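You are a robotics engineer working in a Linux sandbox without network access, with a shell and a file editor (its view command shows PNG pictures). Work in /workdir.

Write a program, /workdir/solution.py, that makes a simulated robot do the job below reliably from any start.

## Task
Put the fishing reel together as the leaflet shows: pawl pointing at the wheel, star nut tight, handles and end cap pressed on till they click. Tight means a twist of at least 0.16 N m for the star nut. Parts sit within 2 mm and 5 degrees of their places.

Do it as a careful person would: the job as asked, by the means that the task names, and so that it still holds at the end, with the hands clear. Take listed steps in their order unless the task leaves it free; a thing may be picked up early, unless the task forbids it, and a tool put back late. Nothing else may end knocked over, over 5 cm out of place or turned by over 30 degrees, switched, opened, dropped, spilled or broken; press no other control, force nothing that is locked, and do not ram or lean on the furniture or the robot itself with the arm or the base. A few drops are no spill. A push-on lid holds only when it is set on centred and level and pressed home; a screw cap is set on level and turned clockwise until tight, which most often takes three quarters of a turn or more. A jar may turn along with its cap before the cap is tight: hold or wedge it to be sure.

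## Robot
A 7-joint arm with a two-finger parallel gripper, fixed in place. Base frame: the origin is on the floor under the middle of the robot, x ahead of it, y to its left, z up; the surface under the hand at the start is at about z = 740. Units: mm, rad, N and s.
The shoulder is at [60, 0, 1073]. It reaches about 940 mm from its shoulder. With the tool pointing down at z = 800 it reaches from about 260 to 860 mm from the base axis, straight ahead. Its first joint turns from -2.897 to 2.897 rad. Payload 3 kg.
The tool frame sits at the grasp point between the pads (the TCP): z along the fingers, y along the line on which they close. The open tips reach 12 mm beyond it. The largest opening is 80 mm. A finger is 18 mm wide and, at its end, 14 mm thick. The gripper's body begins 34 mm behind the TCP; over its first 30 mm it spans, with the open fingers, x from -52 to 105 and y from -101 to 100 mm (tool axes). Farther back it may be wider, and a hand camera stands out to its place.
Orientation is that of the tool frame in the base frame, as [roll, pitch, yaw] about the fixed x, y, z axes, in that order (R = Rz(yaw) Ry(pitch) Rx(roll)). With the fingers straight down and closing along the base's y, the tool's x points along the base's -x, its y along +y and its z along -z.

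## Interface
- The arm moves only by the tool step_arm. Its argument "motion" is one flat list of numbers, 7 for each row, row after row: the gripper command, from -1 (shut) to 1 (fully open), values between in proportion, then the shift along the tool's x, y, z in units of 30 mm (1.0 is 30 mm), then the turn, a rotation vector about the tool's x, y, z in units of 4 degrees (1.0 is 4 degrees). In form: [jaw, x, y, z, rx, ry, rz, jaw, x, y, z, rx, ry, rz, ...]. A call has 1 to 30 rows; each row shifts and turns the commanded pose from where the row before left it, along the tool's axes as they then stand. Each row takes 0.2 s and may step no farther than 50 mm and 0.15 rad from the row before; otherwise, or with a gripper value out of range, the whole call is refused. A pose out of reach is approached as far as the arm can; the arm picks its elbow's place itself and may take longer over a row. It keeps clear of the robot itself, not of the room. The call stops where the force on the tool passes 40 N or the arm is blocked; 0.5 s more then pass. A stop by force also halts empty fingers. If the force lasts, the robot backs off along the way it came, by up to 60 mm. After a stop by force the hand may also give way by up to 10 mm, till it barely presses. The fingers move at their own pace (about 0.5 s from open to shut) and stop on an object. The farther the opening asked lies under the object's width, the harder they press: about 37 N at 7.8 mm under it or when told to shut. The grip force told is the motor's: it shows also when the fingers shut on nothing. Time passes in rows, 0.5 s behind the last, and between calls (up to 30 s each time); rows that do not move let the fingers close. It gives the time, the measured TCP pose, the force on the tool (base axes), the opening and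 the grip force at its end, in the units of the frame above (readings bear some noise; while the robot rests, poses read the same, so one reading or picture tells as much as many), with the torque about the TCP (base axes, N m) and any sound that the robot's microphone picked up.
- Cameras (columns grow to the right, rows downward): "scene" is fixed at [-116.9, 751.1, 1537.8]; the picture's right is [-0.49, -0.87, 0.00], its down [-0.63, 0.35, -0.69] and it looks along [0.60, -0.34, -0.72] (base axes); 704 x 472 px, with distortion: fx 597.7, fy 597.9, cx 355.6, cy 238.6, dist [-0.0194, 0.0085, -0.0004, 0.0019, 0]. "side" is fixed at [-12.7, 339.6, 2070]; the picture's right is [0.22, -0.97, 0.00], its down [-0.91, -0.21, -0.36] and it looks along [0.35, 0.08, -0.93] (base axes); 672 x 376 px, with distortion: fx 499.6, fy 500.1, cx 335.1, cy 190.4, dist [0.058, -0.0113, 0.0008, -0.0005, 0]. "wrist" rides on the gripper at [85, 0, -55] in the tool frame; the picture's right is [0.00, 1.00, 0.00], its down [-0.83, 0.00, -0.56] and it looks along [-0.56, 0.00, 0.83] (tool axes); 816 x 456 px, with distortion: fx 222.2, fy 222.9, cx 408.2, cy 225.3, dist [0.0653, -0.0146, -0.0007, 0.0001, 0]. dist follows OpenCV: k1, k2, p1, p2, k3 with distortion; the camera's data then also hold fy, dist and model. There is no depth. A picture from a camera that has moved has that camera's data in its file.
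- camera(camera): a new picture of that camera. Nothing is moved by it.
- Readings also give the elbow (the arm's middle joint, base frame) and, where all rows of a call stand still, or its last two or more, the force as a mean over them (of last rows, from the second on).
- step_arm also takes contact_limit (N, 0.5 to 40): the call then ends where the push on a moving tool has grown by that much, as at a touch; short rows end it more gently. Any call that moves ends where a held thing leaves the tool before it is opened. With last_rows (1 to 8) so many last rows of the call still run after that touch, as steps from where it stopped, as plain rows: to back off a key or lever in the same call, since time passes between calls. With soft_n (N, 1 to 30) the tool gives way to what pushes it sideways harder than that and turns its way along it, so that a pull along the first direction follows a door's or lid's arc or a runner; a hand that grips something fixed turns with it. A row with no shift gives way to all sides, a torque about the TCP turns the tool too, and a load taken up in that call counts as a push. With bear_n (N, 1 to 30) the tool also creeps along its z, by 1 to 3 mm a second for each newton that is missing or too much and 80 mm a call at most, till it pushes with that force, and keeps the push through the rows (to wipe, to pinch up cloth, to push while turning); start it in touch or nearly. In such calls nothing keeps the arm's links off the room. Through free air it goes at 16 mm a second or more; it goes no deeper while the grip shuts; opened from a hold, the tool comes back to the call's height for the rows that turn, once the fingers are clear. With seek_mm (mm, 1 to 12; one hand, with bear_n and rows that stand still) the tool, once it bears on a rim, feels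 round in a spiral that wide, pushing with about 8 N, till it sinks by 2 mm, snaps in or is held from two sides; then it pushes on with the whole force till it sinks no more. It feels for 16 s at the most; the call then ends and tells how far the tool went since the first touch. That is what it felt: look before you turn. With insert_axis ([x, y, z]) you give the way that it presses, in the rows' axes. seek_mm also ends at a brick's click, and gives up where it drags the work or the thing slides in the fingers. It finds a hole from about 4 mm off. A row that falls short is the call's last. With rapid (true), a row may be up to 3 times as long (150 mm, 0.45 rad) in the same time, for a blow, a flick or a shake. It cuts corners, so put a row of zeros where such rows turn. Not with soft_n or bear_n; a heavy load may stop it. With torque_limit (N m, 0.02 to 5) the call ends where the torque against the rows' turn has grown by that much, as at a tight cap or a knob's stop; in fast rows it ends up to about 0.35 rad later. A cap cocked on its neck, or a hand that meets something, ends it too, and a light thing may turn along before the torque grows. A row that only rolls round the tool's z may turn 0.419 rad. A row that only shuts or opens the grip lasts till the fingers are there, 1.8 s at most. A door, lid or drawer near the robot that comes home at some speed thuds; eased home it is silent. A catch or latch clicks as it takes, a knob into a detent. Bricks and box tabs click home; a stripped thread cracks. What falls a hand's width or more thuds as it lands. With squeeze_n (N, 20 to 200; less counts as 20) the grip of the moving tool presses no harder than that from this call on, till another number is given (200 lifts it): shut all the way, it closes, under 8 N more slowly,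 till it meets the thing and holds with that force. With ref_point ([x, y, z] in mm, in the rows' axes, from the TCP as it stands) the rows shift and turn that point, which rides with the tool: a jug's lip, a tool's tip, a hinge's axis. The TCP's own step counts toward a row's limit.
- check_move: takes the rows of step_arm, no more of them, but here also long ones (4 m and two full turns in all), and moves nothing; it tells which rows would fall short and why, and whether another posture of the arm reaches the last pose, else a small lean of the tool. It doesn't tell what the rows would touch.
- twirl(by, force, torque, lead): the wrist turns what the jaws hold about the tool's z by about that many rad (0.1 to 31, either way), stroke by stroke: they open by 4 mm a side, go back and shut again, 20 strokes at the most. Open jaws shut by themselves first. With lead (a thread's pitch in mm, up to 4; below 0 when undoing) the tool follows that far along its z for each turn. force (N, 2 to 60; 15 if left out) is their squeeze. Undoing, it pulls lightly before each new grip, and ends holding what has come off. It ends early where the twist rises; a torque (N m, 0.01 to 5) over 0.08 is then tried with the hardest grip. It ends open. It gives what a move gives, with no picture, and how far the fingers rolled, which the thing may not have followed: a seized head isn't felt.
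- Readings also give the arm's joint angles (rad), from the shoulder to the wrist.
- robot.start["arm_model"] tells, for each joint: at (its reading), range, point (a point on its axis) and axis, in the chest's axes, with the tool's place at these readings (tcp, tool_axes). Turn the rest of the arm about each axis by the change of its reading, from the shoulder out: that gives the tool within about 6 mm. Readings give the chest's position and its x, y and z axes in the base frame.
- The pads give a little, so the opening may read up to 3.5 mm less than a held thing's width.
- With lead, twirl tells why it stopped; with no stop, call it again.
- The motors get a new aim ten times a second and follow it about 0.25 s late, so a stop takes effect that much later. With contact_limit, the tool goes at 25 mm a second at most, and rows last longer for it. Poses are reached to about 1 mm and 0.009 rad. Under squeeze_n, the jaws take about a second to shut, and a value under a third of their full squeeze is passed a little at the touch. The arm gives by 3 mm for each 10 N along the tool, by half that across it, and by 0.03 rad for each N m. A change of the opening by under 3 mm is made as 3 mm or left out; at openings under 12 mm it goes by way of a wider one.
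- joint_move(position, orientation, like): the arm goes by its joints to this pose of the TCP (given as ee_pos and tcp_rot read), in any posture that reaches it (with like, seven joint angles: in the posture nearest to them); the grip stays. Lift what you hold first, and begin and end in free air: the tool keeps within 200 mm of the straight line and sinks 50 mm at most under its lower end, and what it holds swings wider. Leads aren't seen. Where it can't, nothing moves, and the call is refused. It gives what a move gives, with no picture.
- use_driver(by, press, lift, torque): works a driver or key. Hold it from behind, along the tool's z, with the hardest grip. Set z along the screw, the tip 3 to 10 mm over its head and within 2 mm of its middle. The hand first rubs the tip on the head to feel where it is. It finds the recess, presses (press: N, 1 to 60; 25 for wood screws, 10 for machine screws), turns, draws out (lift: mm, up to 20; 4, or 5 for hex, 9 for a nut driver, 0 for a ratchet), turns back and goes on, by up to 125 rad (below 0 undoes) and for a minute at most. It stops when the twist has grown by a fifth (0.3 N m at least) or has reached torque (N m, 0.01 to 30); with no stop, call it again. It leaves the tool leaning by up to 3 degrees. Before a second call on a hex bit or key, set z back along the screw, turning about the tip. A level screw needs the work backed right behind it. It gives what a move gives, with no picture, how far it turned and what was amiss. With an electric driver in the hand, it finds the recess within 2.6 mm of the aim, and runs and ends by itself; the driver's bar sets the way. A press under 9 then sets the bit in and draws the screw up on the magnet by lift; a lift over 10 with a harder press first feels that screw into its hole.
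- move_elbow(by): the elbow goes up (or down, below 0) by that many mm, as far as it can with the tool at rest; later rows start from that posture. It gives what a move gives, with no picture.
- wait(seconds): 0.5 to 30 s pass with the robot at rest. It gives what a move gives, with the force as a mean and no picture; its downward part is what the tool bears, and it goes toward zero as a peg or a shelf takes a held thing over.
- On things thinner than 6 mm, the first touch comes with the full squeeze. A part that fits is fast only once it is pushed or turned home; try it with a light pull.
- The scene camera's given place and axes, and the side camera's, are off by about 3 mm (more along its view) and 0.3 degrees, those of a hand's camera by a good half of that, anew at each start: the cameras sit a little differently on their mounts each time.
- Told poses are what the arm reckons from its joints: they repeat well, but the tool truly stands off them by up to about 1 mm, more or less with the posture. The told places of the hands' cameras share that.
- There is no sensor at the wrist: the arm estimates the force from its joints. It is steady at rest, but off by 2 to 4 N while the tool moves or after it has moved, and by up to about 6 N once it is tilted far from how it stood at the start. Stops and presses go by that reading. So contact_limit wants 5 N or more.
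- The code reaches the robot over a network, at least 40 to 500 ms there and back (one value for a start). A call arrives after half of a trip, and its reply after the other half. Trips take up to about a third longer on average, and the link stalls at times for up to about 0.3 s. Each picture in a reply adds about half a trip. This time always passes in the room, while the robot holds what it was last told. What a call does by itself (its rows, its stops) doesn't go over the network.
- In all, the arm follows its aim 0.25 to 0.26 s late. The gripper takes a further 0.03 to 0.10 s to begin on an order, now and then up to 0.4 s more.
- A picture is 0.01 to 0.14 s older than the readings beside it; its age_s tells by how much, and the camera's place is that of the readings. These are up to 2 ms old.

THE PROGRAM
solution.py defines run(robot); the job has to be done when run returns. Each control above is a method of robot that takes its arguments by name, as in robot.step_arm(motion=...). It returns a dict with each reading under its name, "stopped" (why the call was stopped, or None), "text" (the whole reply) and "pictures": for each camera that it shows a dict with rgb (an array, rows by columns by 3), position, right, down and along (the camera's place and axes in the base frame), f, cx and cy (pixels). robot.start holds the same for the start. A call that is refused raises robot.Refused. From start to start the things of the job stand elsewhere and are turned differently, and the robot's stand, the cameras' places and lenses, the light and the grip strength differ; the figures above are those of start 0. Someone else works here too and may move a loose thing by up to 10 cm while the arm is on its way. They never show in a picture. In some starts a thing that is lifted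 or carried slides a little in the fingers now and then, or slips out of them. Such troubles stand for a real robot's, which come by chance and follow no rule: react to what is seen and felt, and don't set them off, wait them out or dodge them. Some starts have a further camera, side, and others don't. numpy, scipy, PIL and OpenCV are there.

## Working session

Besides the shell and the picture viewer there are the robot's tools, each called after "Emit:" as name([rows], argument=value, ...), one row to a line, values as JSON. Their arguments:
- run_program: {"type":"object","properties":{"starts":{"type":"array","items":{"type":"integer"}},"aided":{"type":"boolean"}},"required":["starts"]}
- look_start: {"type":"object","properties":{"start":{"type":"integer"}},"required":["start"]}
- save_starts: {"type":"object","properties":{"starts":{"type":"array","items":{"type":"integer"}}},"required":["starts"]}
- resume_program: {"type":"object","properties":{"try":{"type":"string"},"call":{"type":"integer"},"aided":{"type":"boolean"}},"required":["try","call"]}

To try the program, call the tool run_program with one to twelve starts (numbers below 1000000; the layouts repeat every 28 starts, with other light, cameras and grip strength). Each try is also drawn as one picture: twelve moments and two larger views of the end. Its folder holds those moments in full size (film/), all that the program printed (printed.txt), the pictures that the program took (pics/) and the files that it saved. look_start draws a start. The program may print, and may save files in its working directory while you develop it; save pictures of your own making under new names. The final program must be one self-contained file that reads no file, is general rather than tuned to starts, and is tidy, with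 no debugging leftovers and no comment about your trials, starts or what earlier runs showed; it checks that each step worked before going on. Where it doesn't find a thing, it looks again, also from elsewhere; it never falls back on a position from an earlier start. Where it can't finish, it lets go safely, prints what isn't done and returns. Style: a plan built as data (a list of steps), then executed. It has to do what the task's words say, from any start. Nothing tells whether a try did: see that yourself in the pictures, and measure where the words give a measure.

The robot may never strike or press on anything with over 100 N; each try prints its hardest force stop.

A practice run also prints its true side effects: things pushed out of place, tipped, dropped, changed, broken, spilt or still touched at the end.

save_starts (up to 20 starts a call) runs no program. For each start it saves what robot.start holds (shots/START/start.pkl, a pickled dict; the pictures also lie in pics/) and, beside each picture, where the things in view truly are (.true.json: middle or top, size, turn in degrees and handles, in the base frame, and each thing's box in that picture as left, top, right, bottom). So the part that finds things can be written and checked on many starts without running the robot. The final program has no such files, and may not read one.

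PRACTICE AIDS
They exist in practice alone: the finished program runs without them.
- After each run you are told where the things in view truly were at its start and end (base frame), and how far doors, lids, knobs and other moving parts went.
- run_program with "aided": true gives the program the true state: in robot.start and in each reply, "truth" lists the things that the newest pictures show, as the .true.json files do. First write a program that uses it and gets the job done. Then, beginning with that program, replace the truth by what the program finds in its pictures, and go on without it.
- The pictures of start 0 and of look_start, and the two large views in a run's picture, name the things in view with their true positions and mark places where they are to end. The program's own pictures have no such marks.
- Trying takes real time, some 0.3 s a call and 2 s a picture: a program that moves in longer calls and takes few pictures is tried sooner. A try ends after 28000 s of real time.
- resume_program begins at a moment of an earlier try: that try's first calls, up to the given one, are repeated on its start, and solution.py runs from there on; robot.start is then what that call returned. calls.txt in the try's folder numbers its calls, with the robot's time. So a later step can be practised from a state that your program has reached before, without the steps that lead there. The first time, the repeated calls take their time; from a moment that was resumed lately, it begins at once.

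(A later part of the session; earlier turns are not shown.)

```bash
cd /workdir && cat src/f_moves.py
```

```text
# ---------------------------------------------------------------- planning moves

HOVER = 55.0        # the height over a grasp from which the part is measured
PLAY = 11.0         # how much wider than a part the fingers open
ASTRIDE = 15.0      # the opening with which the fingertips pass down the spindle
PALM_ROOM = 31.0    # how far the grasp point may go below the spindle's top


class Planner:
    """Chooses poses and ways for the hand that are in reach and clear of the things."""

    def __init__(self, arm, bench):
        self.arm, self.bench = arm, bench

    def route(self, goal):
        """Up, across at the lowest clear height, and down; None if there is no such way."""
        arm, start, cloud = self.arm, self.arm.pose, self.bench.cloud()
        for height in np.arange(max(start[2], goal[2]), TABLE_TOP + 420, 20):
            first, last = lifted(start, height - start[2]), lifted(goal, height - goal[2])
            for detour in (0, 120):
                via = (first + last) / 2 - np.r_[detour * towards_yaw(heading(first + last)), 0, 0]
                path = [first, *between(first, via, 18, 7), *between(via, last, 18, 7)]
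                if all(arm.stretch(pose) < arm.FULL_STRETCH + 8 and self.bench.clearance(pose, arm.opening, cloud, arm.load) > 12
                       for pose in path):
                    return [first, first, via, last, last, goal]
        return None

    def travel(self, goal):
        route = self.route(goal)
        if route is None:
            raise Setback('there is no clear way')
        self.arm.follow(route)

    def strain(self, pose):
        """The cost of an arm that is nearly stretched out or much folded."""
        stretch = self.arm.stretch(pose)
        return np.inf if stretch > self.arm.FULL_STRETCH else max(0, stretch - 645) / 15 + max(0, 440 - stretch) / 25

    def effort(self, pose):
        change = np.abs(pose - self.arm.pose)
        return self.strain(pose) + abs(pose[3] - heading(pose)) / 90 + change[3] / 120 + change[4] / 40

    def choose(self, options, rate):
        """The best pose in reach, or None. options: (cost, pose); rate gives a pose's further cost and its last form."""
        rated = []
        for cost, pose in sorted(((cost + self.effort(pose), pose) for cost, pose in options), key=lambda option: option[0]):
            if cost == np.inf or (len(rated) > 20 and cost > min(total for total, _ in rated) + 2):
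                break
            further, pose = rate(pose)
            if further < np.inf:
                rated.append((cost + further, pose))
        for _, pose in sorted(rated, key=lambda option: option[0])[:12]:
            route = self.route(lifted(pose, HOVER))
            if route and self.arm.can_follow([*route, pose]):
                return pose
        return None

    @staticmethod
    def tightness(gap):
        return max(0, 12 - gap) / 2.5 if gap > 1.5 else np.inf

    def roomiest(self, options, opening, cloud, floor):
        return self.choose(options, lambda pose: (self.tightness(self.bench.clearance(pose, opening, cloud, floor=floor)), pose))

    def grasp(self, kind, thing, for_mounting):
        """The tool's pose for taking a part: so that it can be mounted, or else just so that it can be shifted."""
        bench, axis, lean = self.bench, thing.pose[:3, 2], lean_of(thing.pose)
        spot, opening = apply(thing.pose, UP * kind.hold), kind.width + PLAY
        if lean > 8:
            yaws = heading(axis) + np.array([0, 180])
        else:
            yaws = thing.yaw + np.arange(0, 360, kind.grip_period if for_mounting else min(kind.grip_period, 180))
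        options = []
        for yaw in self.arm.yaws_at(spot, yaws):
            along = lean * np.cos(np.radians(yaw - heading(axis)))
            least, best, most = kind.tilts if for_mounting else (along - 36, along, along + 32)
            options += [(abs(tilt - best) / 10, np.r_[spot, yaw, tilt - along])
                        for tilt in {best, *np.arange(most, least - 1, -4)} if -50 < tilt - along < 40]
        others, cloud = bench.things(thing), bench.cloud(thing)
        tip = level(lattice(-11, 11, kind.width / 2 - 2, opening / 2 + 16, 2.75).reshape(-1, 2), 12)
        core = apply(thing.pose, np.outer(np.arange(0.125, kind.height, 0.25), UP))

        def rate(pose):
            tips = apply(tool_frame(pose), np.r_[tip, tip * [1, -1, 1]])
            rise = max(0, np.max(ground_height(tips[:, :2], others) + 1.5 - tips[:, 2]))
            pose = lifted(pose, rise)
            gripped = apply(np.linalg.inv(tool_frame(pose)), core)
            overlap = 0.25 * np.sum((np.abs(gripped[:, 0]) < 9) & (gripped[:, 2] < 12))
            if overlap < 2:
                return np.inf, pose
            gap = bench.clearance(pose, opening, cloud, floor=kind.middle(thing)[2] + 2)
            hidden = bench.hides(lifted(pose, HOVER), core[-1])
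            return rise / 3 + max(0, 6 - overlap) / 1.5 + 3 * hidden + self.tightness(gap), pose
        return self.choose(options, rate)

    def upright_tilt(self):
        axis = self.arm.load.pose[:3, 2]
        return heading([-axis[2], -axis[0]])

    def holding_at(self, foot, yaw):
        """The tool's pose that holds the load upright with its foot at a spot."""
        return tool_pose(self.arm.load.place, foot, yaw, self.upright_tilt())

    def load_yaw(self):
        """The upright load's yaw less the tool's."""
        return heading((tool_frame(self.holding_at(np.zeros(3), 0)) @ self.arm.load.pose)[:, 0])

    def lowest(self, step, pose):
        """A pose over the step's post, raised to where the palm keeps off the spindle's top."""
        return lifted(pose, max(0, self.bench.post(step)[2] - PALM_ROOM - pose[2])) if step.post == 'spindle' else pose

    def mounting(self, step):
        """The tool's pose at the end of setting the load on its post."""
        bench, cloud, seat = self.bench, self.bench.cloud(), self.bench.seat(step)
        yaws = np.arange(0, 360, 10)
        if step.facing is not None:
            yaws = bench.base.yaw + step.facing - self.load_yaw() + np.arange(0, 360, step.part.period)
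        options = [(0, self.lowest(step, self.holding_at(seat, yaw))) for yaw in self.arm.yaws_at(seat, yaws)]
        return self.roomiest(options, step.part.width + PLAY, cloud, seat[2] + 6)

    def tips_at(self, spot, tilts):
        """The ways of putting the fingertips' lowest edge on a spot."""
        return [(abs(tilt) / 8, tool_pose([9 * np.sign(tilt), 0, 12], spot, yaw, tilt))
                for tilt in tilts for yaw in self.arm.yaws_at(spot, np.arange(0, 360, 10))]

    def pressing(self, step, height):
        """The tool's pose with the fingertips at this height on the axis of the step's post."""
        options = self.tips_at(np.r_[self.bench.post(step)[:2], height], (0, 28, -47))
        return self.roomiest(options, self.arm.opening, self.bench.cloud(step), height + 0.5)

    def viewing(self, spot):
        """A pose of the tool from which a spot is seen from close by."""
        bench, cloud = self.bench, self.bench.cloud()
        options = [(height / 40 + abs(tilt) / 15, np.r_[spot + UP * height, yaw, tilt]) for height in (45, 75, 110, 150)
                   for tilt in (0, -25) for yaw in self.arm.yaws_at(spot, np.arange(0, 360, 30))]
        return self.choose(options, lambda pose: (
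            8 * bench.hides(pose, spot + 5 * towards_yaw(pose[3] + 180)) + self.tightness(bench.clearance(pose, self.arm.opening, cloud) - 8), pose))

    def dragging(self, kind, thing):
        """The shut fingertips' pose on top of a hemmed-in part, and the way along which it is drawn into the open."""
        bench, cloud = self.bench, self.bench.cloud(thing)
        top = np.r_[kind.middle(thing)[:2], apply(thing.pose, kind.shape.skin)[:, 2].max()]
        beside = cloud[cloud[:, 2] > apply(thing.pose, kind.shape.skin)[:, 2].min() + 3]
        least = min(2, kind.shape.gap(thing.pose, beside) - 0.5)
        ways = np.array([length * towards_yaw(yaw) for yaw in range(0, 360, 15) for length in (30, 60) if all(
            kind.shape.gap(frame(gone * towards_yaw(yaw)) @ thing.pose, beside) > least for gone in range(5, length + 1, 5))])
        for way in ways[np.argsort(-bench.room(top + ways, thing))][:6] if len(ways) else ():
            swept = np.concatenate([cloud - way * share for share in (0, 0.33, 0.67, 1)])
            pose = self.roomiest(self.tips_at(top, range(-35, 22, 7)), 0, swept, top[2] - 1)
            if pose is not None and self.arm.stretch(pose + np.r_[way, 0, 0]) < self.arm.FULL_STRETCH:
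                return pose, way
        return None

    def parking(self):
        """The tool's pose that lays the load on a free spot, turned so that it is easy to take again."""
        arm, bench, kind, cloud = self.arm, self.bench, self.arm.kind, self.bench.cloud()
        tilt = self.upright_tilt()
        on_side = kind.can_lie and abs(tilt) > 40
        tilt = np.clip(tilt - 90 * np.sign(tilt) * on_side, -45, 30)
        tool = tool_frame([0, 0, 0, 0, tilt])
        laid = tool @ arm.load.pose
        depth = -min(apply(laid, kind.shape.skin)[:, 2].min(), apply(tool, hand_shape(round(arm.width)).skin)[:, 2].min())
        pointing = heading(laid[:, 2] if on_side else laid[:, 0])

        def rate(pose):
            again = np.r_[pose[:3], pose[3] + pointing, kind.tilts[1] - 90 * on_side] if on_side or kind is PAWL else pose
            if len(arm.yaws_at(pose, [again[3] - 10, again[3] + 10])) < 2:
                return np.inf, pose
            gap = min(bench.clearance(each, kind.width + PLAY, cloud, floor=TABLE_TOP + 1) for each in (pose, again))
            return self.tightness(gap) + 2 * self.strain(again), pose
        return self.choose([(rank / 4, np.r_[spot + UP * depth, yaw, tilt]) for rank, spot in enumerate(bench.free_spots(arm.place)[:30:2])
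                            for yaw in arm.yaws_at(spot, range(0, 360, 30))], rate)
```

```bash
cd /workdir && cat src/g_job.py; cat dev/debug.py
```

```text
# ---------------------------------------------------------------- the job

@dataclass(eq=False)
class Step:
    """Set a part on a post and finish it. seat: the height of its foot over the table when it is home.
    facing: its yaw on the base, where that matters. lead_in: how far down the post it goes without a firm push."""
    part: Kind
    post: str
    seat: float
    finish: str
    facing: float = None
    lead_in: float = 4.0

    def __str__(self):
        return f'{self.part.name} on the {self.post}'


PLAN = [
    Step(WHEEL, 'spindle', 40, 'slide', lead_in=35),
    Step(PAWL, 'pawl pin', 35.5, 'point', facing=90, lead_in=6),
    Step(BEARING, 'spindle', 50, 'push'),
    Step(SPOOL, 'spindle', 54, 'slide', facing=90, lead_in=65),
    Step(BEARING, 'spindle', 95, 'push'),
    Step(WASHER, 'spindle', 103, 'slide', lead_in=30),
    Step(COLLAR, 'spindle', 107, 'slide', lead_in=26),
    Step(NUT, 'spindle', 116, 'tighten', lead_in=10),
    Step(HANDLE, 'right pin', 84, 'click', lead_in=10),
    Step(HANDLE, 'left pin', 84, 'click', lead_in=10),
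    Step(CAP, 'spindle', 131, 'click', lead_in=2.5),
]

# Rounds of outlooks over the table: (radius, bearing from the reel's, the tool's yaw from that bearing, tilt).
BEHIND = [(740, 15, -75, -15), (740, -15, 75, -15)]
OUTLOOKS = [
    [(470, -24, 0, -15), (470, 0, 0, -15), (470, 24, 0, -15)],
    [(620, 22, -60, -15), (600, 0, 0, -25), (620, -22, 60, -15)],
    [(380, -45, 0, -25), (360, 0, 0, -25), (380, 45, 0, -25)],
    BEHIND,
]
OUTLOOK_HEIGHT = 290.0
# Where a hole is sought, one try after the other, along the line of sight: the camera is least sure of that.
NUDGES = (0.0, 3.5, -3.5, 0.0)
ATTEMPTS = 6
NUT_TORQUE, NUT_PITCH = 0.3, 1.5


class Job:
    def __init__(self, robot):
        self.arm, self.bench = Arm(robot), Bench()
        self.eye, self.planner = Eye(self.arm, self.bench), Planner(self.arm, self.bench)
        self.searches = dict.fromkeys(PARTS, 0)

    def needed(self, pose, purpose):
        if pose is None:
            raise Setback(f'no pose for {purpose} is in reach')
        return pose

    # ---- finding things

    def outlook(self, bearing, radius, turn=0, yaw=0, tilt=-15):
        place = radius * towards_yaw(bearing + turn) + UP * (TABLE_TOP + OUTLOOK_HEIGHT)
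        return np.r_[place, bearing + turn + yaw, tilt]

    def look_round(self, bearing, outlooks):
        """Pictures from the outlooks. Till the table is known, the hand swings round high over it."""
        arm, views = self.arm, []
        for outlook in outlooks:
            pose = self.outlook(bearing, *outlook)
            if self.bench.leaflet:
                arm.follow(self.planner.route(pose) or [arm.pose])
            else:
                swing = np.linspace(heading(arm.place), heading(pose), int(abs(heading(pose) - heading(arm.place)) / 50) + 2)
                arm.follow([*(self.outlook(via, 470) for via in swing[1:-1]), pose])
            views.append(self.eye.look())
        return views, 700 * towards_yaw(bearing)

    def find_base(self, bearing):
        for turn in (0, -35, 35, 70, -70):
            views, middle = self.look_round(bearing + turn, OUTLOOKS[0][1:2])
            for score, base in Chart(views, middle, 700).find(BASE, 1):
                if score > LIKELY:
                    return base
        raise Setback('the reel base is not seen')

    def survey(self):
        """Finds the base, the rack and the leaflet, and sights the parts."""
        bench = self.bench
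        self.arm.grip(80)
        self.eye.calibrate()
        bearing = heading(self.find_base(heading(self.arm.place)).place)
        for outlooks in OUTLOOKS[:3]:
            views, middle = self.look_round(bearing, outlooks)
            if self.eye.find_fixtures(views, middle):
                on_rack = [(LIKELY, kind, Thing(kind.shape, ridge)) for kind, ridge in zip((BEARING, WASHER, BEARING), bench.ridges())]
                return self.sight(PARTS, views + self.look_round(bearing, BEHIND)[0], middle, on_rack)
        raise Setback('the base, the rack or the leaflet is not seen')

    def sight(self, kinds, views, middle, hints=()):
        """Notes where parts of these kinds seem to lie; each sighting is checked from close by before it is used."""
        bench, chart = self.bench, self.eye.chart(views, middle, 600)
        sightings = [(score, kind, thing) for kind in kinds for score, thing in chart.find(kind, 4) if bench.is_free(kind, thing)]
        for kind in kinds:
            bench.loose[kind] = []
        for score, kind, thing in sorted([*sightings, *hints], key=lambda sighting: -sighting[0]):
            missing = sum(step.part is kind and step not in bench.mounted for step in PLAN)
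            taken = any(np.linalg.norm(kind.middle(thing) - other.middle(old)) < 14 for other in kinds for old in bench.loose[other])
            if not taken and len(bench.loose[kind]) < missing + (score > SURE):
                bench.loose[kind].append(thing)

    def next_guess(self, kind):
        """Where to look for a part next. Without a sighting, the table is looked over again, each time from elsewhere."""
        bench = self.bench
        while not bench.loose[kind]:
            self.searches[kind] += 1
            if self.searches[kind] > 3 * len(OUTLOOKS):
                raise Setback(f'no {kind.name} is seen')
            self.sight([kind], *self.look_round(heading(bench.base.place), OUTLOOKS[self.searches[kind] % len(OUTLOOKS)]))
            if kind in (BEARING, WASHER) and not bench.loose[kind]:
                bench.loose[kind].append(Thing(kind.shape, bench.ridges()[1]))
        return bench.loose[kind][0]

    # ---- taking and laying down

    def fetch(self, kind):
        """Ends with a part of this kind held so that it can be mounted."""
        arm, bench, planner, measured = self.arm, self.bench, self.planner, None
        for _ in range(20):
            thing = self.next_guess(kind)
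            arm.opening = kind.width + PLAY
            grasp = planner.grasp(kind, thing, True)
            mountable = grasp is not None
            grasp = grasp if mountable else planner.grasp(kind, thing, False)
            if thing is measured and grasp is None:
                self.drag(kind, thing)
            elif thing is measured and np.abs(arm.pose - lifted(grasp, HOVER)).max() < 9:
                self.take(kind, thing, grasp)
                if mountable:
                    return
                self.lay_down()
            else:
                outlook = planner.viewing(kind.middle(thing)) if grasp is None else lifted(grasp, HOVER)
                if outlook is not None:
                    planner.travel(outlook)
                bench.loose[kind].remove(thing)
                measured = self.eye.locate(kind, thing)
                if measured:
                    bench.note(kind, measured)
        raise Setback(f'no {kind.name} could be taken')

    def drag(self, kind, thing):
        """Draws a part that the fingers cannot get round into the open, with the fingertips on its top."""
        arm = self.arm
        arm.opening = 0.0
        pose, way = self.needed(self.planner.dragging(kind, thing), f'freeing the {kind.name}')
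        self.planner.travel(lifted(pose, 8))
        arm.shift(-11 * UP, stride=1, contact_limit=LIGHT_TOUCH)
        arm.draw(way)
        arm.shift(UP * 30)
        self.bench.loose[kind][0] = Thing(kind.shape, frame(way) @ thing.pose)

    def take(self, kind, thing, grasp):
        arm = self.arm
        arm.follow([lifted(grasp, 22)], stride=20)
        if not arm.shift(grasp[:3] - arm.place, stride=5, contact_limit=10) and arm.place[2] > grasp[2] + 2.5:
            raise Setback(f'the fingers landed on something beside the {kind.name}')
        arm.settle(grasp, within=0.8)
        if not arm.grip(0) or abs(arm.width + 1 - kind.width) > 4:
            arm.grip(kind.width + PLAY)
            raise Setback(f'the fingers did not close on the {kind.name}')
        pose = np.linalg.inv(arm.tool) @ thing.pose
        squared = Rotation.align_vectors([pose[:3, 2] * [1, 0, 1]], [pose[:3, 2]])[0].as_matrix()
        pose[:3, :3], pose[1, 3] = squared @ pose[:3, :3], 0
        arm.load = Thing(kind.shape, pose)
        self.bench.loose[kind].remove(thing)
        arm.shift(UP * 20, stride=10)

    def lay_down(self):
        arm, kind = self.arm, self.arm.kind
        pose = self.needed(self.planner.parking(), f'laying the {kind.name} down')
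        self.planner.travel(lifted(pose, 14))
        arm.shift(-18 * UP, stride=2, contact_limit=LIGHT_TOUCH)
        self.bench.note(kind, arm.held)
        arm.grip(kind.width + PLAY)
        arm.shift(UP * 30)

    def make_room(self, step):
        """Shifts the parts that the step's part would shut in once it is mounted."""
        bench = self.bench
        seated = Thing(step.part.shape, frame(bench.seat(step), bench.base.yaw + step.facing))
        for kind in dict.fromkeys(later.part for later in PLAN[PLAN.index(step) + 1:]):
            for thing in [thing for thing in bench.loose[kind] if np.linalg.norm(thing.place - bench.base.place) < 200]:
                bench.mount(step, seated)
                shut_in = self.planner.grasp(kind, thing, True) is None and self.planner.grasp(kind, thing, False) is None
                del bench.mounted[step]
                if shut_in:
                    bench.loose[kind].sort(key=lambda other: other is not thing)
                    self.fetch(kind)
                    self.lay_down()

    # ---- mounting

    def set_on(self, step):
        """Lowers the held part onto its post and lets it go. Where it lands on the post's top, the hole is felt for."""
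        arm, bench, planner = self.arm, self.bench, self.planner
        yaw = self.needed(planner.mounting(step), f'setting the {step}')[3]
        for nudge in NUDGES:
            planner.travel(planner.holding_at(bench.post(step) + 22 * UP, yaw))
            view = self.eye.look()
            self.eye.measure_load(view)
            self.eye.refit_reel(view, [arm.held])
            if step.facing is not None:
                yaw += wrap(bench.base.yaw + step.facing - planner.load_yaw() - yaw, step.part.period)
            post, seat = bench.post(step), bench.seat(step)
            arm.settle(planner.holding_at(post + nudge * towards_yaw(yaw) + 5 * UP, yaw))
            end = planner.lowest(step, planner.holding_at(seat - 2 * UP, yaw))
            if arm.shift(-11 * UP, stride=1, contact_limit=LIGHT_TOUCH):
                arm.shift((end[2] - arm.place[2]) * UP, stride=2.5, contact_limit=LIGHT_TOUCH)
            if self.sunk(step) < step.lead_in:
                arm.seek()
            if self.sunk(step) < min(step.lead_in, 10):
                arm.shift(-10 * UP, stride=1, contact_limit=2 * LIGHT_TOUCH)
            if self.sunk(step) > min(step.lead_in, 10):
                bench.mount(step, arm.held)
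                arm.grip(step.part.width + PLAY)
                arm.shift(UP * 35)
                return
            arm.shift(UP * 15)
        raise Setback('the part does not go on')

    def sunk(self, step):
        """How far down its post the held part is."""
        return self.bench.post(step)[2] - self.arm.held.place[2]

    def inspect(self, step):
        """How far the step's part is above its seat."""
        thing = self.eye.inspect(step) or self.look_at_post(step)
        if thing is None:
            raise Setback('the part is not on its post')
        return thing.place[2] - self.bench.seat(step)[2]

    def look_at_post(self, step):
        self.arm.opening = 60.0
        self.planner.travel(self.needed(self.planner.viewing(self.bench.post(step) + UP), f'looking at the {step.post}'))
        return self.eye.inspect(step)

    def press(self, step, height, firmly=True):
        """Pushes the part's top down to a height with the fingertips; firmly: on till it snaps or bears a firm push.
        Gives how far above that height they stopped."""
        arm, bench = self.arm, self.bench
        pose = self.needed(self.planner.pressing(step, height), f'pressing the {step}')
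        above = lifted(pose, max(bench.post(step)[2], bench.on_reel(step).place[2] + step.part.height) + 7 - height)
        self.planner.travel(above)
        arm.settle(above, within=0.6)
        rest = arm.force[2]
        arm.shift(pose[:3] - arm.place, stride=3, contact_limit=FIRM_PUSH - 7)
        for _ in range(30 if firmly else 0):
            enough = FIRM_PUSH if arm.place[2] > pose[2] + 0.5 else FIRM_PUSH - 6
            if arm.snapped or arm.force[2] - rest > enough or arm.place[2] < pose[2] - 3 or not arm.shift(-2 * UP):
                break
        short = arm.place[2] - pose[2]
        arm.shift((above[2] - arm.place[2] + 30) * UP)
        return short

    def slide(self, step):
        """Sees that the part has slid home by itself, and pushes it there if it has not."""
        if self.inspect(step) > 2.5:
            self.push(step)

    def push(self, step):
        """Pushes the part down to its seat and feels that it is there."""
        home = self.bench.seat(step)[2] + step.part.height
        under_palm = self.bench.post(step)[2] - PALM_ROOM - 12
        above_seat = self.inspect(step)
        self.arm.opening = ASTRIDE if step.post == 'spindle' else 0.0
        if step.post == 'spindle' and home < under_palm < home + above_seat - 15:
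            self.press(step, under_palm, firmly=False)
        if abs(self.press(step, home)) > 2.2:
            raise Setback('the part does not go down to its seat')

    def point(self, step):
        """Turns the part on its pin till it faces the right way."""
        arm, bench = self.arm, self.bench
        self.slide(step)
        for _ in range(6):
            facing = bench.base.yaw + step.facing
            miss = wrap(facing - bench.on_reel(step).yaw)
            if abs(miss) < 2.5:
                return
            yaw = arm.yaws_at(bench.seat(step), [facing - np.clip(miss, -20, 20)])[0]
            grasp = np.r_[bench.seat(step) + UP * step.part.hold, yaw, step.part.tilts[1]]
            arm.opening = step.part.width + 2 * PLAY
            self.planner.travel(lifted(grasp, 25))
            arm.settle(grasp)
            arm.grip(0)
            arm.follow([arm.pose + [0, 0, 0, np.clip(miss, -35, 35), 0]])
            arm.grip(step.part.width + PLAY)
            arm.shift(UP * 35)
            self.inspect(step)
        raise Setback('the part does not point the right way')

    def tighten(self, step):
        """Turns the nut down its thread till it bears the twist."""
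        arm, bench = self.arm, self.bench
        self.inspect(step)
        nut = bench.on_reel(step)
        yaw = bench.base.yaw + wrap(nut.yaw - bench.base.yaw, step.part.period)
        grasp = np.r_[bench.post(step)[:2], nut.place[2] + step.part.hold, yaw, 0]
        arm.opening = step.part.width + PLAY
        self.planner.travel(lifted(grasp, 25))
        arm.settle(grasp)
        tight = any('rose to the torque' in arm.twirl(by=4 * np.pi, force=15, torque=NUT_TORQUE, lead=NUT_PITCH) for _ in range(5))
        arm.shift(UP * 40)
        if not tight or self.inspect(step) > 2.5:
            raise Setback('the nut is not tight')

    def click(self, step):
        """Presses the part on till it is heard to click."""
        self.inspect(step)
        if not self.arm.snapped:
            self.arm.opening = 0.0
            self.press(step, self.bench.seat(step)[2] + step.part.height)
        if self.inspect(step) > 2.5 or not self.arm.snapped:
            raise Setback('the part has not clicked home')

    # ---- carrying the plan out

    def perform(self, step):
        self.arm.snapped = False
        for attempt in range(ATTEMPTS):
            try:
                if self.arm.load:
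                    self.lay_down()
                if not (attempt and self.look_at_post(step)):
                    if step.part is SPOOL:
                        self.make_room(step)
                    self.fetch(step.part)
                    self.set_on(step)
                getattr(self, step.finish)(step)
                return self.bench.seated(step)
            except Setback as setback:
                print(f'{step}: {setback}')
        raise Setback(f'gave up after {ATTEMPTS} attempts')

    def withdraw(self):
        """Lays down what is still held and takes the hand away."""
        if self.arm.load:
            self.lay_down()
        if self.bench.leaflet:
            self.planner.travel(self.outlook(heading(self.bench.base.place), 470))


def run(robot):
    job, steps = Job(robot), list(PLAN)
    try:
        job.survey()
        while steps:
            job.perform(steps[0])
            steps.pop(0)
    except (Setback, robot.Refused) as trouble:
        print(f'Stopped: {trouble}')
    try:
        job.withdraw()
    except (Setback, robot.Refused) as trouble:
        print(f'The hand could not withdraw: {trouble}')
    print('Not done: ' + ', '.join(map(str, steps)) if steps else 'The reel is put together.')


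# ======== development wrapper
import pickle, time, traceback
np.set_printoptions(precision=1, suppress=True, linewidth=200)
_run = run
REC = []
class Spy:
    def __init__(s, r): s.seen = []; s.r, s.start, s.Refused, s.truth, s.n, s.pics, s.clock = r, r.start, r.Refused, [], 0, 0, 0
    def __getattr__(s, name):
        def call(**kw):
            out = getattr(s.r, name)(**kw); s.n += 1
            if name == 'camera':
                s.pics += 1; s.truth = out.get('truth') or []; s.seen += [t for t in s.truth if not any(t['centre'] == u['centre'] for u in s.seen)]
            if 'clock' in out: s.clock = out['clock']
            if name == 'check_move':
                if 'every row is in reach' not in out['text']: log('  check:', out['text'][:160].replace('\n', ' '))
            elif name != 'camera':
                heard = [l for l in out['text'].split('\n') if l.startswith('heard') or 'out of reach' in l]
                if out['stopped'] or heard or name == 'twirl' or np.linalg.norm(out['contact_force']) > 9:
                    log('  ', name[:5], np.array(out['ee_pos']), 'F', np.array(out['contact_force']), 'w', out['gripper_width'], (out['stopped'] or '').replace("the force on the tool changed by as much as was asked; the commanded pose now lies on the row's line, as far along as the tool got", 'TOUCH').split(';')[0][:110], heard or '', out.get('fingers rolled', ''))
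            return out
        return call
def log(*a):
    with open('log.txt', 'a') as f: print(f'{SPY.n:3d} p{SPY.pics} {SPY.clock:.0f}s', *a, file=f)
def versus(kind, thing):
    if thing is None: return 'None'
    key = kind.name.split()[-1]
    c = apply(thing.pose, [6.5 if kind is PAWL else 0, 0, {SPOOL: 47}.get(kind, kind.height) / 2])
    T = [t for t in SPY.truth if t['name'].endswith(key)]
    out = f'{c} lean {lean_of(thing.pose):.0f}'
    if T:
        t = min(T, key=lambda t: np.linalg.norm(t['centre'] - c))
        out += f" ERR {c - t['centre']} tilt {t['tilt']}"
        if lean_of(thing.pose) > 60: out += f" dyaw {wrap(heading(thing.pose[:3, 2]) - t['yaw'] - 180):.0f}"
        elif kind.period: out += f" dyaw {wrap(thing.yaw - t['yaw'] - 180, kind.period):.1f} yaw {wrap(t['yaw'] + 180 - JOB.bench.base.yaw, kind.period):.0f}"
    return out
def kind_of(thing): return next(k for k in PARTS if k.shape is thing.shape)
def state():
    b, a = JOB.bench, JOB.arm
    P = lambda t: None if t is None else t.pose.copy()
    return dict(pic=SPY.pics, call=SPY.n, base=P(b.base), rack=P(b.rack), leaflet=P(b.leaflet), outline=b.table_outline, loose={k.name: [P(t) for t in v] for k, v in b.loose.items()},
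                mounted={PLAN.index(k): v for k, v in b.mounted.items()}, load=a.load and (kind_of(a.load).name, P(a.load)), reading={k: v for k, v in a.reading.items() if k != 'pictures'},
                opening=a.opening, shift=JOB.eye.shift, tone=JOB.eye.table_tone, truth=SPY.truth, step=STEP[0])
STEP = [None]
def hook(cls, name, after=None, before=None):
    old = getattr(cls, name)
    def new(self, *a, **k):
        if before: before(self, *a)
        out = old(self, *a, **k)
        if after: after(self, out, *a)
        return out
    setattr(cls, name, new)
def rec(tag, **k):
    REC.append(dict(tag=tag, **state(), **k)); pickle.dump(REC, open('rec.pkl', 'wb'))
FITS = []
_fit = fit
def fit(*a, **k):
    out = _fit(*a, **k); FITS.append(out[1]); return out
def _step(s, step): STEP[0] = PLAN.index(step); log('STEP', STEP[0], step); rec('step')
hook(Job, 'perform', before=_step)
hook(Eye, 'look', lambda s, out: rec('look'))
hook(Job, 'survey', lambda s, out: log('survey base', s.bench.base.place, round(s.bench.base.yaw, 1), 'leaflet', apply(np.linalg.inv(s.bench.base.pose), s.bench.leaflet.place), {k.name[-6:]: len(v) for k, v in s.bench.loose.items()}, 'cam', s.eye.shift))
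hook(Eye, 'measure', lambda s, out, kind, *a: log('  measure', kind.name, round(out[0], 2), versus(kind, out[1])))
hook(Eye, 'measure_load', lambda s, out, v: log('  load', np.round(FITS[-2:], 2).tolist(), s.arm.load.place, versus(kind_of(s.arm.load), s.arm.held)), lambda s, v: log('  load prior', s.arm.load.place))
hook(Eye, 'refit_reel', lambda s, out, *a: log('  base', s.bench.base.place, round(s.bench.base.yaw, 1), [float(round(heading(p[:, 0]), 1)) for k, p in s.bench.mounted.items() if k.part is SPOOL]))
hook(Eye, 'inspect', lambda s, out, step: log('  inspect', round(FITS[-1], 2), out and round(out.place[2] - 740 - step.seat, 1), versus(step.part, out)))
for _n in ('grasp', 'mounting', 'pressing', 'parking', 'dragging', 'viewing'):
    hook(Planner, _n, lambda s, out, *a, _n=_n: log('  plan', _n, out, a[2:] if _n == 'grasp' else ''))
hook(Job, 'press', lambda s, out, *a: log('  pressed', round(out, 1)))
hook(Arm, 'seek', None, lambda s: log('  seek from', s.held.place - JOB.bench.post(PLAN[STEP[0]])))
hook(Arm, 'grip', None, lambda s, w: s.load and log('  release', s.held.place - JOB.bench.post(PLAN[STEP[0]])))
hook(Job, 'take', lambda s, out, *a: log('  took w', s.arm.width))
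hook(Job, 'sight', lambda s, out, kinds, *a: log('  sight', {k.name: [t.place.round().tolist() for t in s.bench.loose[k]] for k in kinds} if len(kinds) == 1 else {k.name[-6:]: [int(min([np.hypot(*(k.middle(t) - u['centre'])[:2]) for u in SPY.seen if u['name'].endswith(k.name[-3:])], default=-1)) for t in s.bench.loose[k]] for k in kinds}))
def _init(s, out, r):
    global JOB
    JOB = s
hook(Job, '__init__', _init)
_print = print
def print(*a, **k):
    if 'file' not in k: log('PRINT', *a)
    if 'file' in k or len(PRINTS) < 6 or a[0].startswith(('Not done', 'The reel')): _print(*a, **k)
    if 'file' not in k: PRINTS.append(a)
PRINTS = []
def run(robot):
    global SPY
    SPY = Spy(robot); t = time.time()
    try: _run(SPY)
    except Exception: _print(traceback.format_exc()[-900:])
    _print('clock', SPY.clock, 'real', round(time.time() - t), 'cpu', round(time.process_time()))
```

```bash
cd /workdir && cat dev/lg.sh dev/lib.py dev/resume.py dev/x1.py dev/ed.py dev/build.sh; ls runs | tail -12
```

```text
#!/bin/bash
# lg.sh RUN FROMSTEP TOSTEP
awk -v a="$2" -v b="$3" '/ STEP /{s=$5} (s>=a && s<=b) || (a<0 && s==""){print}' /workdir/runs/$1/log.txt | grep -v "${4:-load prior\|took}" | sed 's/stopped in row//; s/step_ //; s/np.float64//; s/  */ /g; s/it sank and bears again, or is held from two sides/SANK/' | cut -c1-${W:-140}
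import sys,glob; sys.path.insert(0,'/workdir/dev')
from util import loadpic,save,start,truth,tri,onplane,ortho
import json,pickle,time
exec(''.join(open(f).read() for f in sorted(glob.glob('/workdir/src/*.py'))))
np.set_printoptions(precision=2,suppress=True,linewidth=160)
def toolof(p):
    """tool frame from a wrist picture's told camera"""
    A=np.array([p['right'],p['down'],p['along']]); 
    C=np.array([[0,1,0],[-np.cos(CA),0,-np.sin(CA)],[-np.sin(CA),0,np.cos(CA)]])
    T=np.eye(4); T[:3,:3]=A.T@C; T[:3,3]=np.array(p['position'])-T[:3,:3]@[85,0,-55]; return T
CA=np.arctan2(.5619,.8272)
def draw(p,view,things,screens=(),k=4,pad=14,size=None):
    px=[view.trace(t,screens)[1] for t in things]; allp=np.concatenate(px)
    if not len(allp): allp=view.project(things[0].place[None])
    c=(allp.min(0)+allp.max(0))/2; h=(allp.max(0)-allp.min(0)).max()/2+pad
    size=size or int(2*h*k); k=size/(2*h)
    M=np.array([[-k,0,size/2+k*c[0]],[0,-k,size/2+k*c[1]]])
    im=cv2.warpAffine(p['rgb'],M,(size,size),flags=cv2.INTER_CUBIC)
    for q in allp@M[:,:2].T+M[:,2]: cv2.circle(im,(int(q[0]*16),int(q[1]*16)),18,(255,0,255),-1,cv2.LINE_AA,4)
    return im
def sheet(ims,cols,name='viz/a.png'):
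    ims=list(ims)
    while len(ims)%cols: ims.append(ims[0]*0)
    save('/workdir/'+name,np.vstack([np.hstack(ims[i:i+cols]) for i in range(0,len(ims),cols)]))
_cal={}
def calib(s):
    if s not in _cal:
        st=start(s); p=st['pictures']['wrist']; T=np.eye(4); T[:3,:3]=Rotation.from_euler('xyz',st['tcp_rot']).as_matrix(); T[:3,3]=st['ee_pos']
        v=View(p); G=np.stack(np.meshgrid(*[np.arange(-5.6,5.7,.7)]*3),-1).reshape(-1,3)
        t,q=fit(search(pad_shape(80),[T],G,[v]),[v],(5,5,5,.01,.01,.01)); _cal[s]=v.axes@(T[:3,3]-t.place)
    return _cal[s]
def getview(run,n,opening=80):
    d=glob.glob(f'/workdir/runs/{run}' if '_' in run else f'/workdir/runs/{run}_*')[0]; s=int(d.split('start')[-1])
    p=loadpic(f'{d}/pics/{n:03d}_wrist.png'); v=View(p,[Thing(hand_shape(opening),toolof(p))],calib(s)); v.p=p; return v
def dataset(run,tags=None):
    """yields (start, meta entry, view, base pose)"""
    for d in sorted(glob.glob(f'/workdir/runs/{run}_*')):
        s=int(d.split('start')[-1]); meta=pickle.load(open(d+'/meta.pkl','rb')); S=[m for m in meta if m['tag']=='S'][0]
        c,sn=np.cos(np.radians(S['yaw'])),np.sin(np.radians(S['yaw'])); R=np.array([[c,-sn],[sn,c]]); pos=R@((R.T@S['S']/10).round()*10)
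        files=sorted(glob.glob(d+'/pics/*_wrist.png'))[1:]
        for f,m in zip(files,[m for m in meta if m['tag']!='S']):
            if tags and m['tag'] not in tags: continue
            p=loadpic(f); T=np.eye(4); T[:3,:3]=Rotation.from_euler('xyz',m['rot']).as_matrix(); T[:3,3]=m['ee']; m['T']=T
            v=View(p,[Thing(hand_shape(80),T)],calib(s)); v.p=p
            v.table_tone=tone(s)
            yield s,m,v,frame((*pos,740),S['yaw'])
def tune(build,x0,items,name='',sig=.7,rot=.01):
    x=np.array(x0,float); k=len(x); D=[np.zeros(4) for _ in items]
    for reach in (3,2.5,2,1.5,1.25,1.25):
        sh=build(x); shs=[build(x+1e-5*e) for e in np.eye(k)]
        H=np.eye(k)*.02; b=(x0-x)*.02; keep=[]; R=[]
        for (pose0,v,scr),d in zip(items,D):
            pose=frame(d[:3])@pose0@frame(yaw=d[3]); X,Tn=sh.edges(pose,v.eye); seen=v.sees(X,[Thing(sh,pose),*scr])
            if seen.sum()<5: keep.append(None); continue
            X,Tn=X[seen],Tn[seen]; px=v.project(X); al=unit(v.project(X+.1*Tn)-px); n=np.c_[-al[:,1],al[:,0]]
            off,cl=nearest_edges(v,px,n,reach); w=cl**2/(1+(off/(.3*reach))**2)
            J=np.zeros((len(X),k))
            for i,s2 in enumerate(shs):
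                Y=s2.edges(pose,v.eye)[0]
                if len(Y)==len(seen): J[:,i]=((v.project(Y[seen])-px)*n).sum(1)/1e-5
            K=np.array([((v.project(X+.01*e)-px)*n).sum(1)/.01 for e in np.eye(3)]+[((v.project(X+1e-4*np.cross(pose[:3,2],X-pose[:3,3]))-px)*n).sum(1)/1e-4*np.pi/180]).T
            P=np.diag(1/np.array([sig,sig,sig*.7,rot])**2); A=K.T@(K*w[:,None])+P; Bm=K.T@(J*w[:,None]); g=K.T@(w*off)-P@d
            H+=J.T@(J*w[:,None])-Bm.T@np.linalg.solve(A,Bm); b+=J.T@(w*off)-Bm.T@np.linalg.solve(A,g); keep.append((A,Bm,g)); R.append(off[cl>.35])
        dx=np.linalg.solve(H,b); x=x+dx
        for d,kk in zip(D,keep):
            if kk: d+=np.linalg.solve(kk[0],kk[2]-kk[1]@dx)
    print(name,x,'res',round(np.median(np.abs(np.concatenate(R))),2),'pose sd',np.std(D,0),np.mean(D,0)); return x
HEIGHT=dict(wheel=10,bearing=8,washer=4,collar=9,pawl=12,nut=13,cap=18,spool=47,handle=31)
def truepose(t):
    k=t['name'].split()[-1]; c=np.array(t['centre'],float)
    if k=='handle': return frame((*c[:2],751.3),t['yaw'],88.5)@frame((0,0,-15.5))
    z=755 if k in('bearing','washer') else 740
    if k=='pawl': return frame((*c[:2],z),t['yaw']-180)@frame((-6.5,0,0))
    return frame((*c[:2],z),t['yaw'])
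def nearest_truth(m):
    c=[t for t in m['truth'] if m['tag'] in t['name']]
    return min(c,key=lambda t:np.hypot(*(np.array(t['centre'][:2])-m['ee'][:2]))) if c else None
def tone(s): return View(start(s)['pictures']['wrist']).find_table_tone()

KN={k.name:k for k in PARTS}
class FakeArm(Arm):
    def __init__(s,r):
        s.reading=r['reading']; s.opening=r['opening']; s.shoulder=np.array([60,0,1073.]); s.snapped=False
        s.load=r['load'] and Thing(KN[r['load'][0]].shape,r['load'][1])
    def can_follow(s,poses): return True
    def picture(s): return s.pic
def replay(run,pic=None,rec=None):
    """job at the moment of that picture, and its view"""
    d=glob.glob(f'/workdir/runs/{run}')[0]
    r=rec or [r for r in pickle.load(open(d+'/rec.pkl','rb')) if r['tag']=='look' and r['pic']==pic][0]
    j=Job.__new__(Job); j.arm=FakeArm(r); b=j.bench=Bench(); j.eye=Eye(j.arm,b); j.planner=Planner(j.arm,b); j.r=r
    if r['base'] is not None:
        b.base,b.rack,b.leaflet=(Thing(k.shape,r[n]) for k,n in ((BASE,'base'),(RACK,'rack'),(LEAFLET,'leaflet')))
    b.table_outline=r['outline']; b.loose={KN[n]:[Thing(KN[n].shape,p) for p in v] for n,v in r['loose'].items()}; b.mounted={PLAN[i]:p for i,p in r['mounted'].items()}
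    j.eye.shift,j.eye.table_tone=r['shift'],r['tone']
    f=sorted(glob.glob(d+'/pics/*_wrist.png'))[r['pic']]
    j.arm.pic=loadpic(f); v=j.eye.look(); v.p=j.arm.pic; j.step=PLAN[r['step']] if r['step'] is not None else None
    return j,v
def recs(run): return pickle.load(open(glob.glob(f'/workdir/runs/{run}')[0]+'/rec.pkl','rb'))
# usage: resume.py RUN PIC|sN experiment.py  -> writes solution.py with the job's state embedded; prints the call to resume at
import sys,glob,pickle,base64,subprocess,zlib
run,at,exp=sys.argv[1:4]
R=pickle.load(open(glob.glob(f'/workdir/runs/{run}')[0]+'/rec.pkl','rb'))
r=[r for r in R if (r['tag']=='step' and r['step']==int(at[1:]) if at[0]=='s' else r['tag']=='look' and r['pic']==int(at))][0]
r=dict(r); r.pop('truth')
src=''.join(open(f).read() for f in sorted(glob.glob('/workdir/src/*.py')))+open('/workdir/dev/debug.py').read()
src+=f'''
import base64,zlib
STATE=pickle.loads(zlib.decompress(base64.b64decode({base64.b64encode(zlib.compress(pickle.dumps(r)))!r})))
def restore(robot):
    r=STATE; KN={{k.name:k for k in PARTS}}; st=dict(r['reading']); st.update(robot.start); st.setdefault('arm_model',dict(point=[[60,0,0]])); st.setdefault('chest position',[0,0,1073]); robot.start=st
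    j=Job(robot); b=j.bench; j.arm.opening=r['opening']; j.arm.load=r['load'] and Thing(KN[r['load'][0]].shape,r['load'][1])
    b.base,b.rack,b.leaflet=(Thing(k.shape,r[n]) for k,n in ((BASE,'base'),(RACK,'rack'),(LEAFLET,'leaflet')))
    b.table_outline=r['outline']; b.loose={{KN[n]:[Thing(KN[n].shape,p) for p in v] for n,v in r['loose'].items()}}; b.mounted={{PLAN[i]:p for i,p in r['mounted'].items()}}
    j.eye.shift,j.eye.table_tone=r['shift'],r['tone']; STEP[0]=r['step']
    for k,v in r.get('extra',{{}}).items(): setattr(*(lambda o,a:(getattr(j,o),a))(*k.split('.')),v)
    return j
def _run(robot): experiment(restore(robot))
def tr(name):
    SPY.camera(camera='wrist'); return [(t['centre'],t['yaw'],t['tilt']) for t in SPY.truth if t['name'].endswith(name)]
'''+open(exp).read()
open('/workdir/solution.py','w').write(src); print('call',r['call'])
def experiment(j):
    arm,b,pl=j.arm,j.bench,j.planner; step=PLAN[STATE['step']]; yaw=arm.pose[3]; post=b.post(step); name=step.part.name.split()[-1]
    print('truth',tr(name),'post',post, 'load', arm.load.place)
    for off in OFFS:
        aim=post+off[0]*towards_yaw(yaw)+off[1]*towards_yaw(yaw+90)
        arm.settle(pl.holding_at(aim+3*UP,yaw)); t0=SPY.clock; p0=arm.place
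        free=arm.shift(-9*UP,stride=1,contact_limit=6); a=(free,(arm.held.place-post).round(1).tolist(),tr(name)[0][2])
        if not free:
            out=SPY.step_arm(motion=[-1,0,0,0,0,0,0]*3,bear_n=BEAR,seek_mm=4,insert_axis=(-UP@arm.tool[:3,:3]).tolist()); arm.take_in(out)
            print(off,a,round(SPY.clock-t0,1),'s',arm.held.place-post,arm.force,(out['stopped'] or '')[17:70],tr(name))
        else: print(off,a)
        arm.shift((p0[2]+6-arm.place[2])*UP,stride=5)
OFFS=[(2.5,0),(0,-3),(-3,0),(2,2),(3.5,0),(1,0),(-1,0),(0,1.2)]; BEAR=6
import re
B,C,D,E,F,G=['/workdir/src/'+x+'.py' for x in 'b_models c_vision d_arm e_bench f_moves g_job'.split()]
A='/workdir/src/a_head.py'
def sub(f,a,b,n=1):
    s=open(f).read(); assert s.count(a)>=1,(f,a); open(f,'w').write(s.replace(a,b) if n==0 else s.replace(a,b,n))
def method(f,name,new):
    """replace a method (4-space indent) by new text"""
    s=open(f).read(); m=re.search(r'^    def '+name+r'\(.*?(?=^    (def|@|# ----) ?|^\S|\Z)',s,re.S|re.M); assert m,name
    tail=re.search(r'\n*\Z',m.group(0)).group(0)
    open(f,'w').write(s[:m.start()]+(new.strip('\n')+tail if new else '')+s[m.end():])
#!/bin/bash
cd /workdir; cat src/*.py "$@" > solution.py; python3 -m py_compile solution.py && wc -l solution.py
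022_start27
023_start27
024_start16
024_start23
024_start27
024_start5
025_start33
025_start36
025_start40
025_start44
025_start45
025_start54
```

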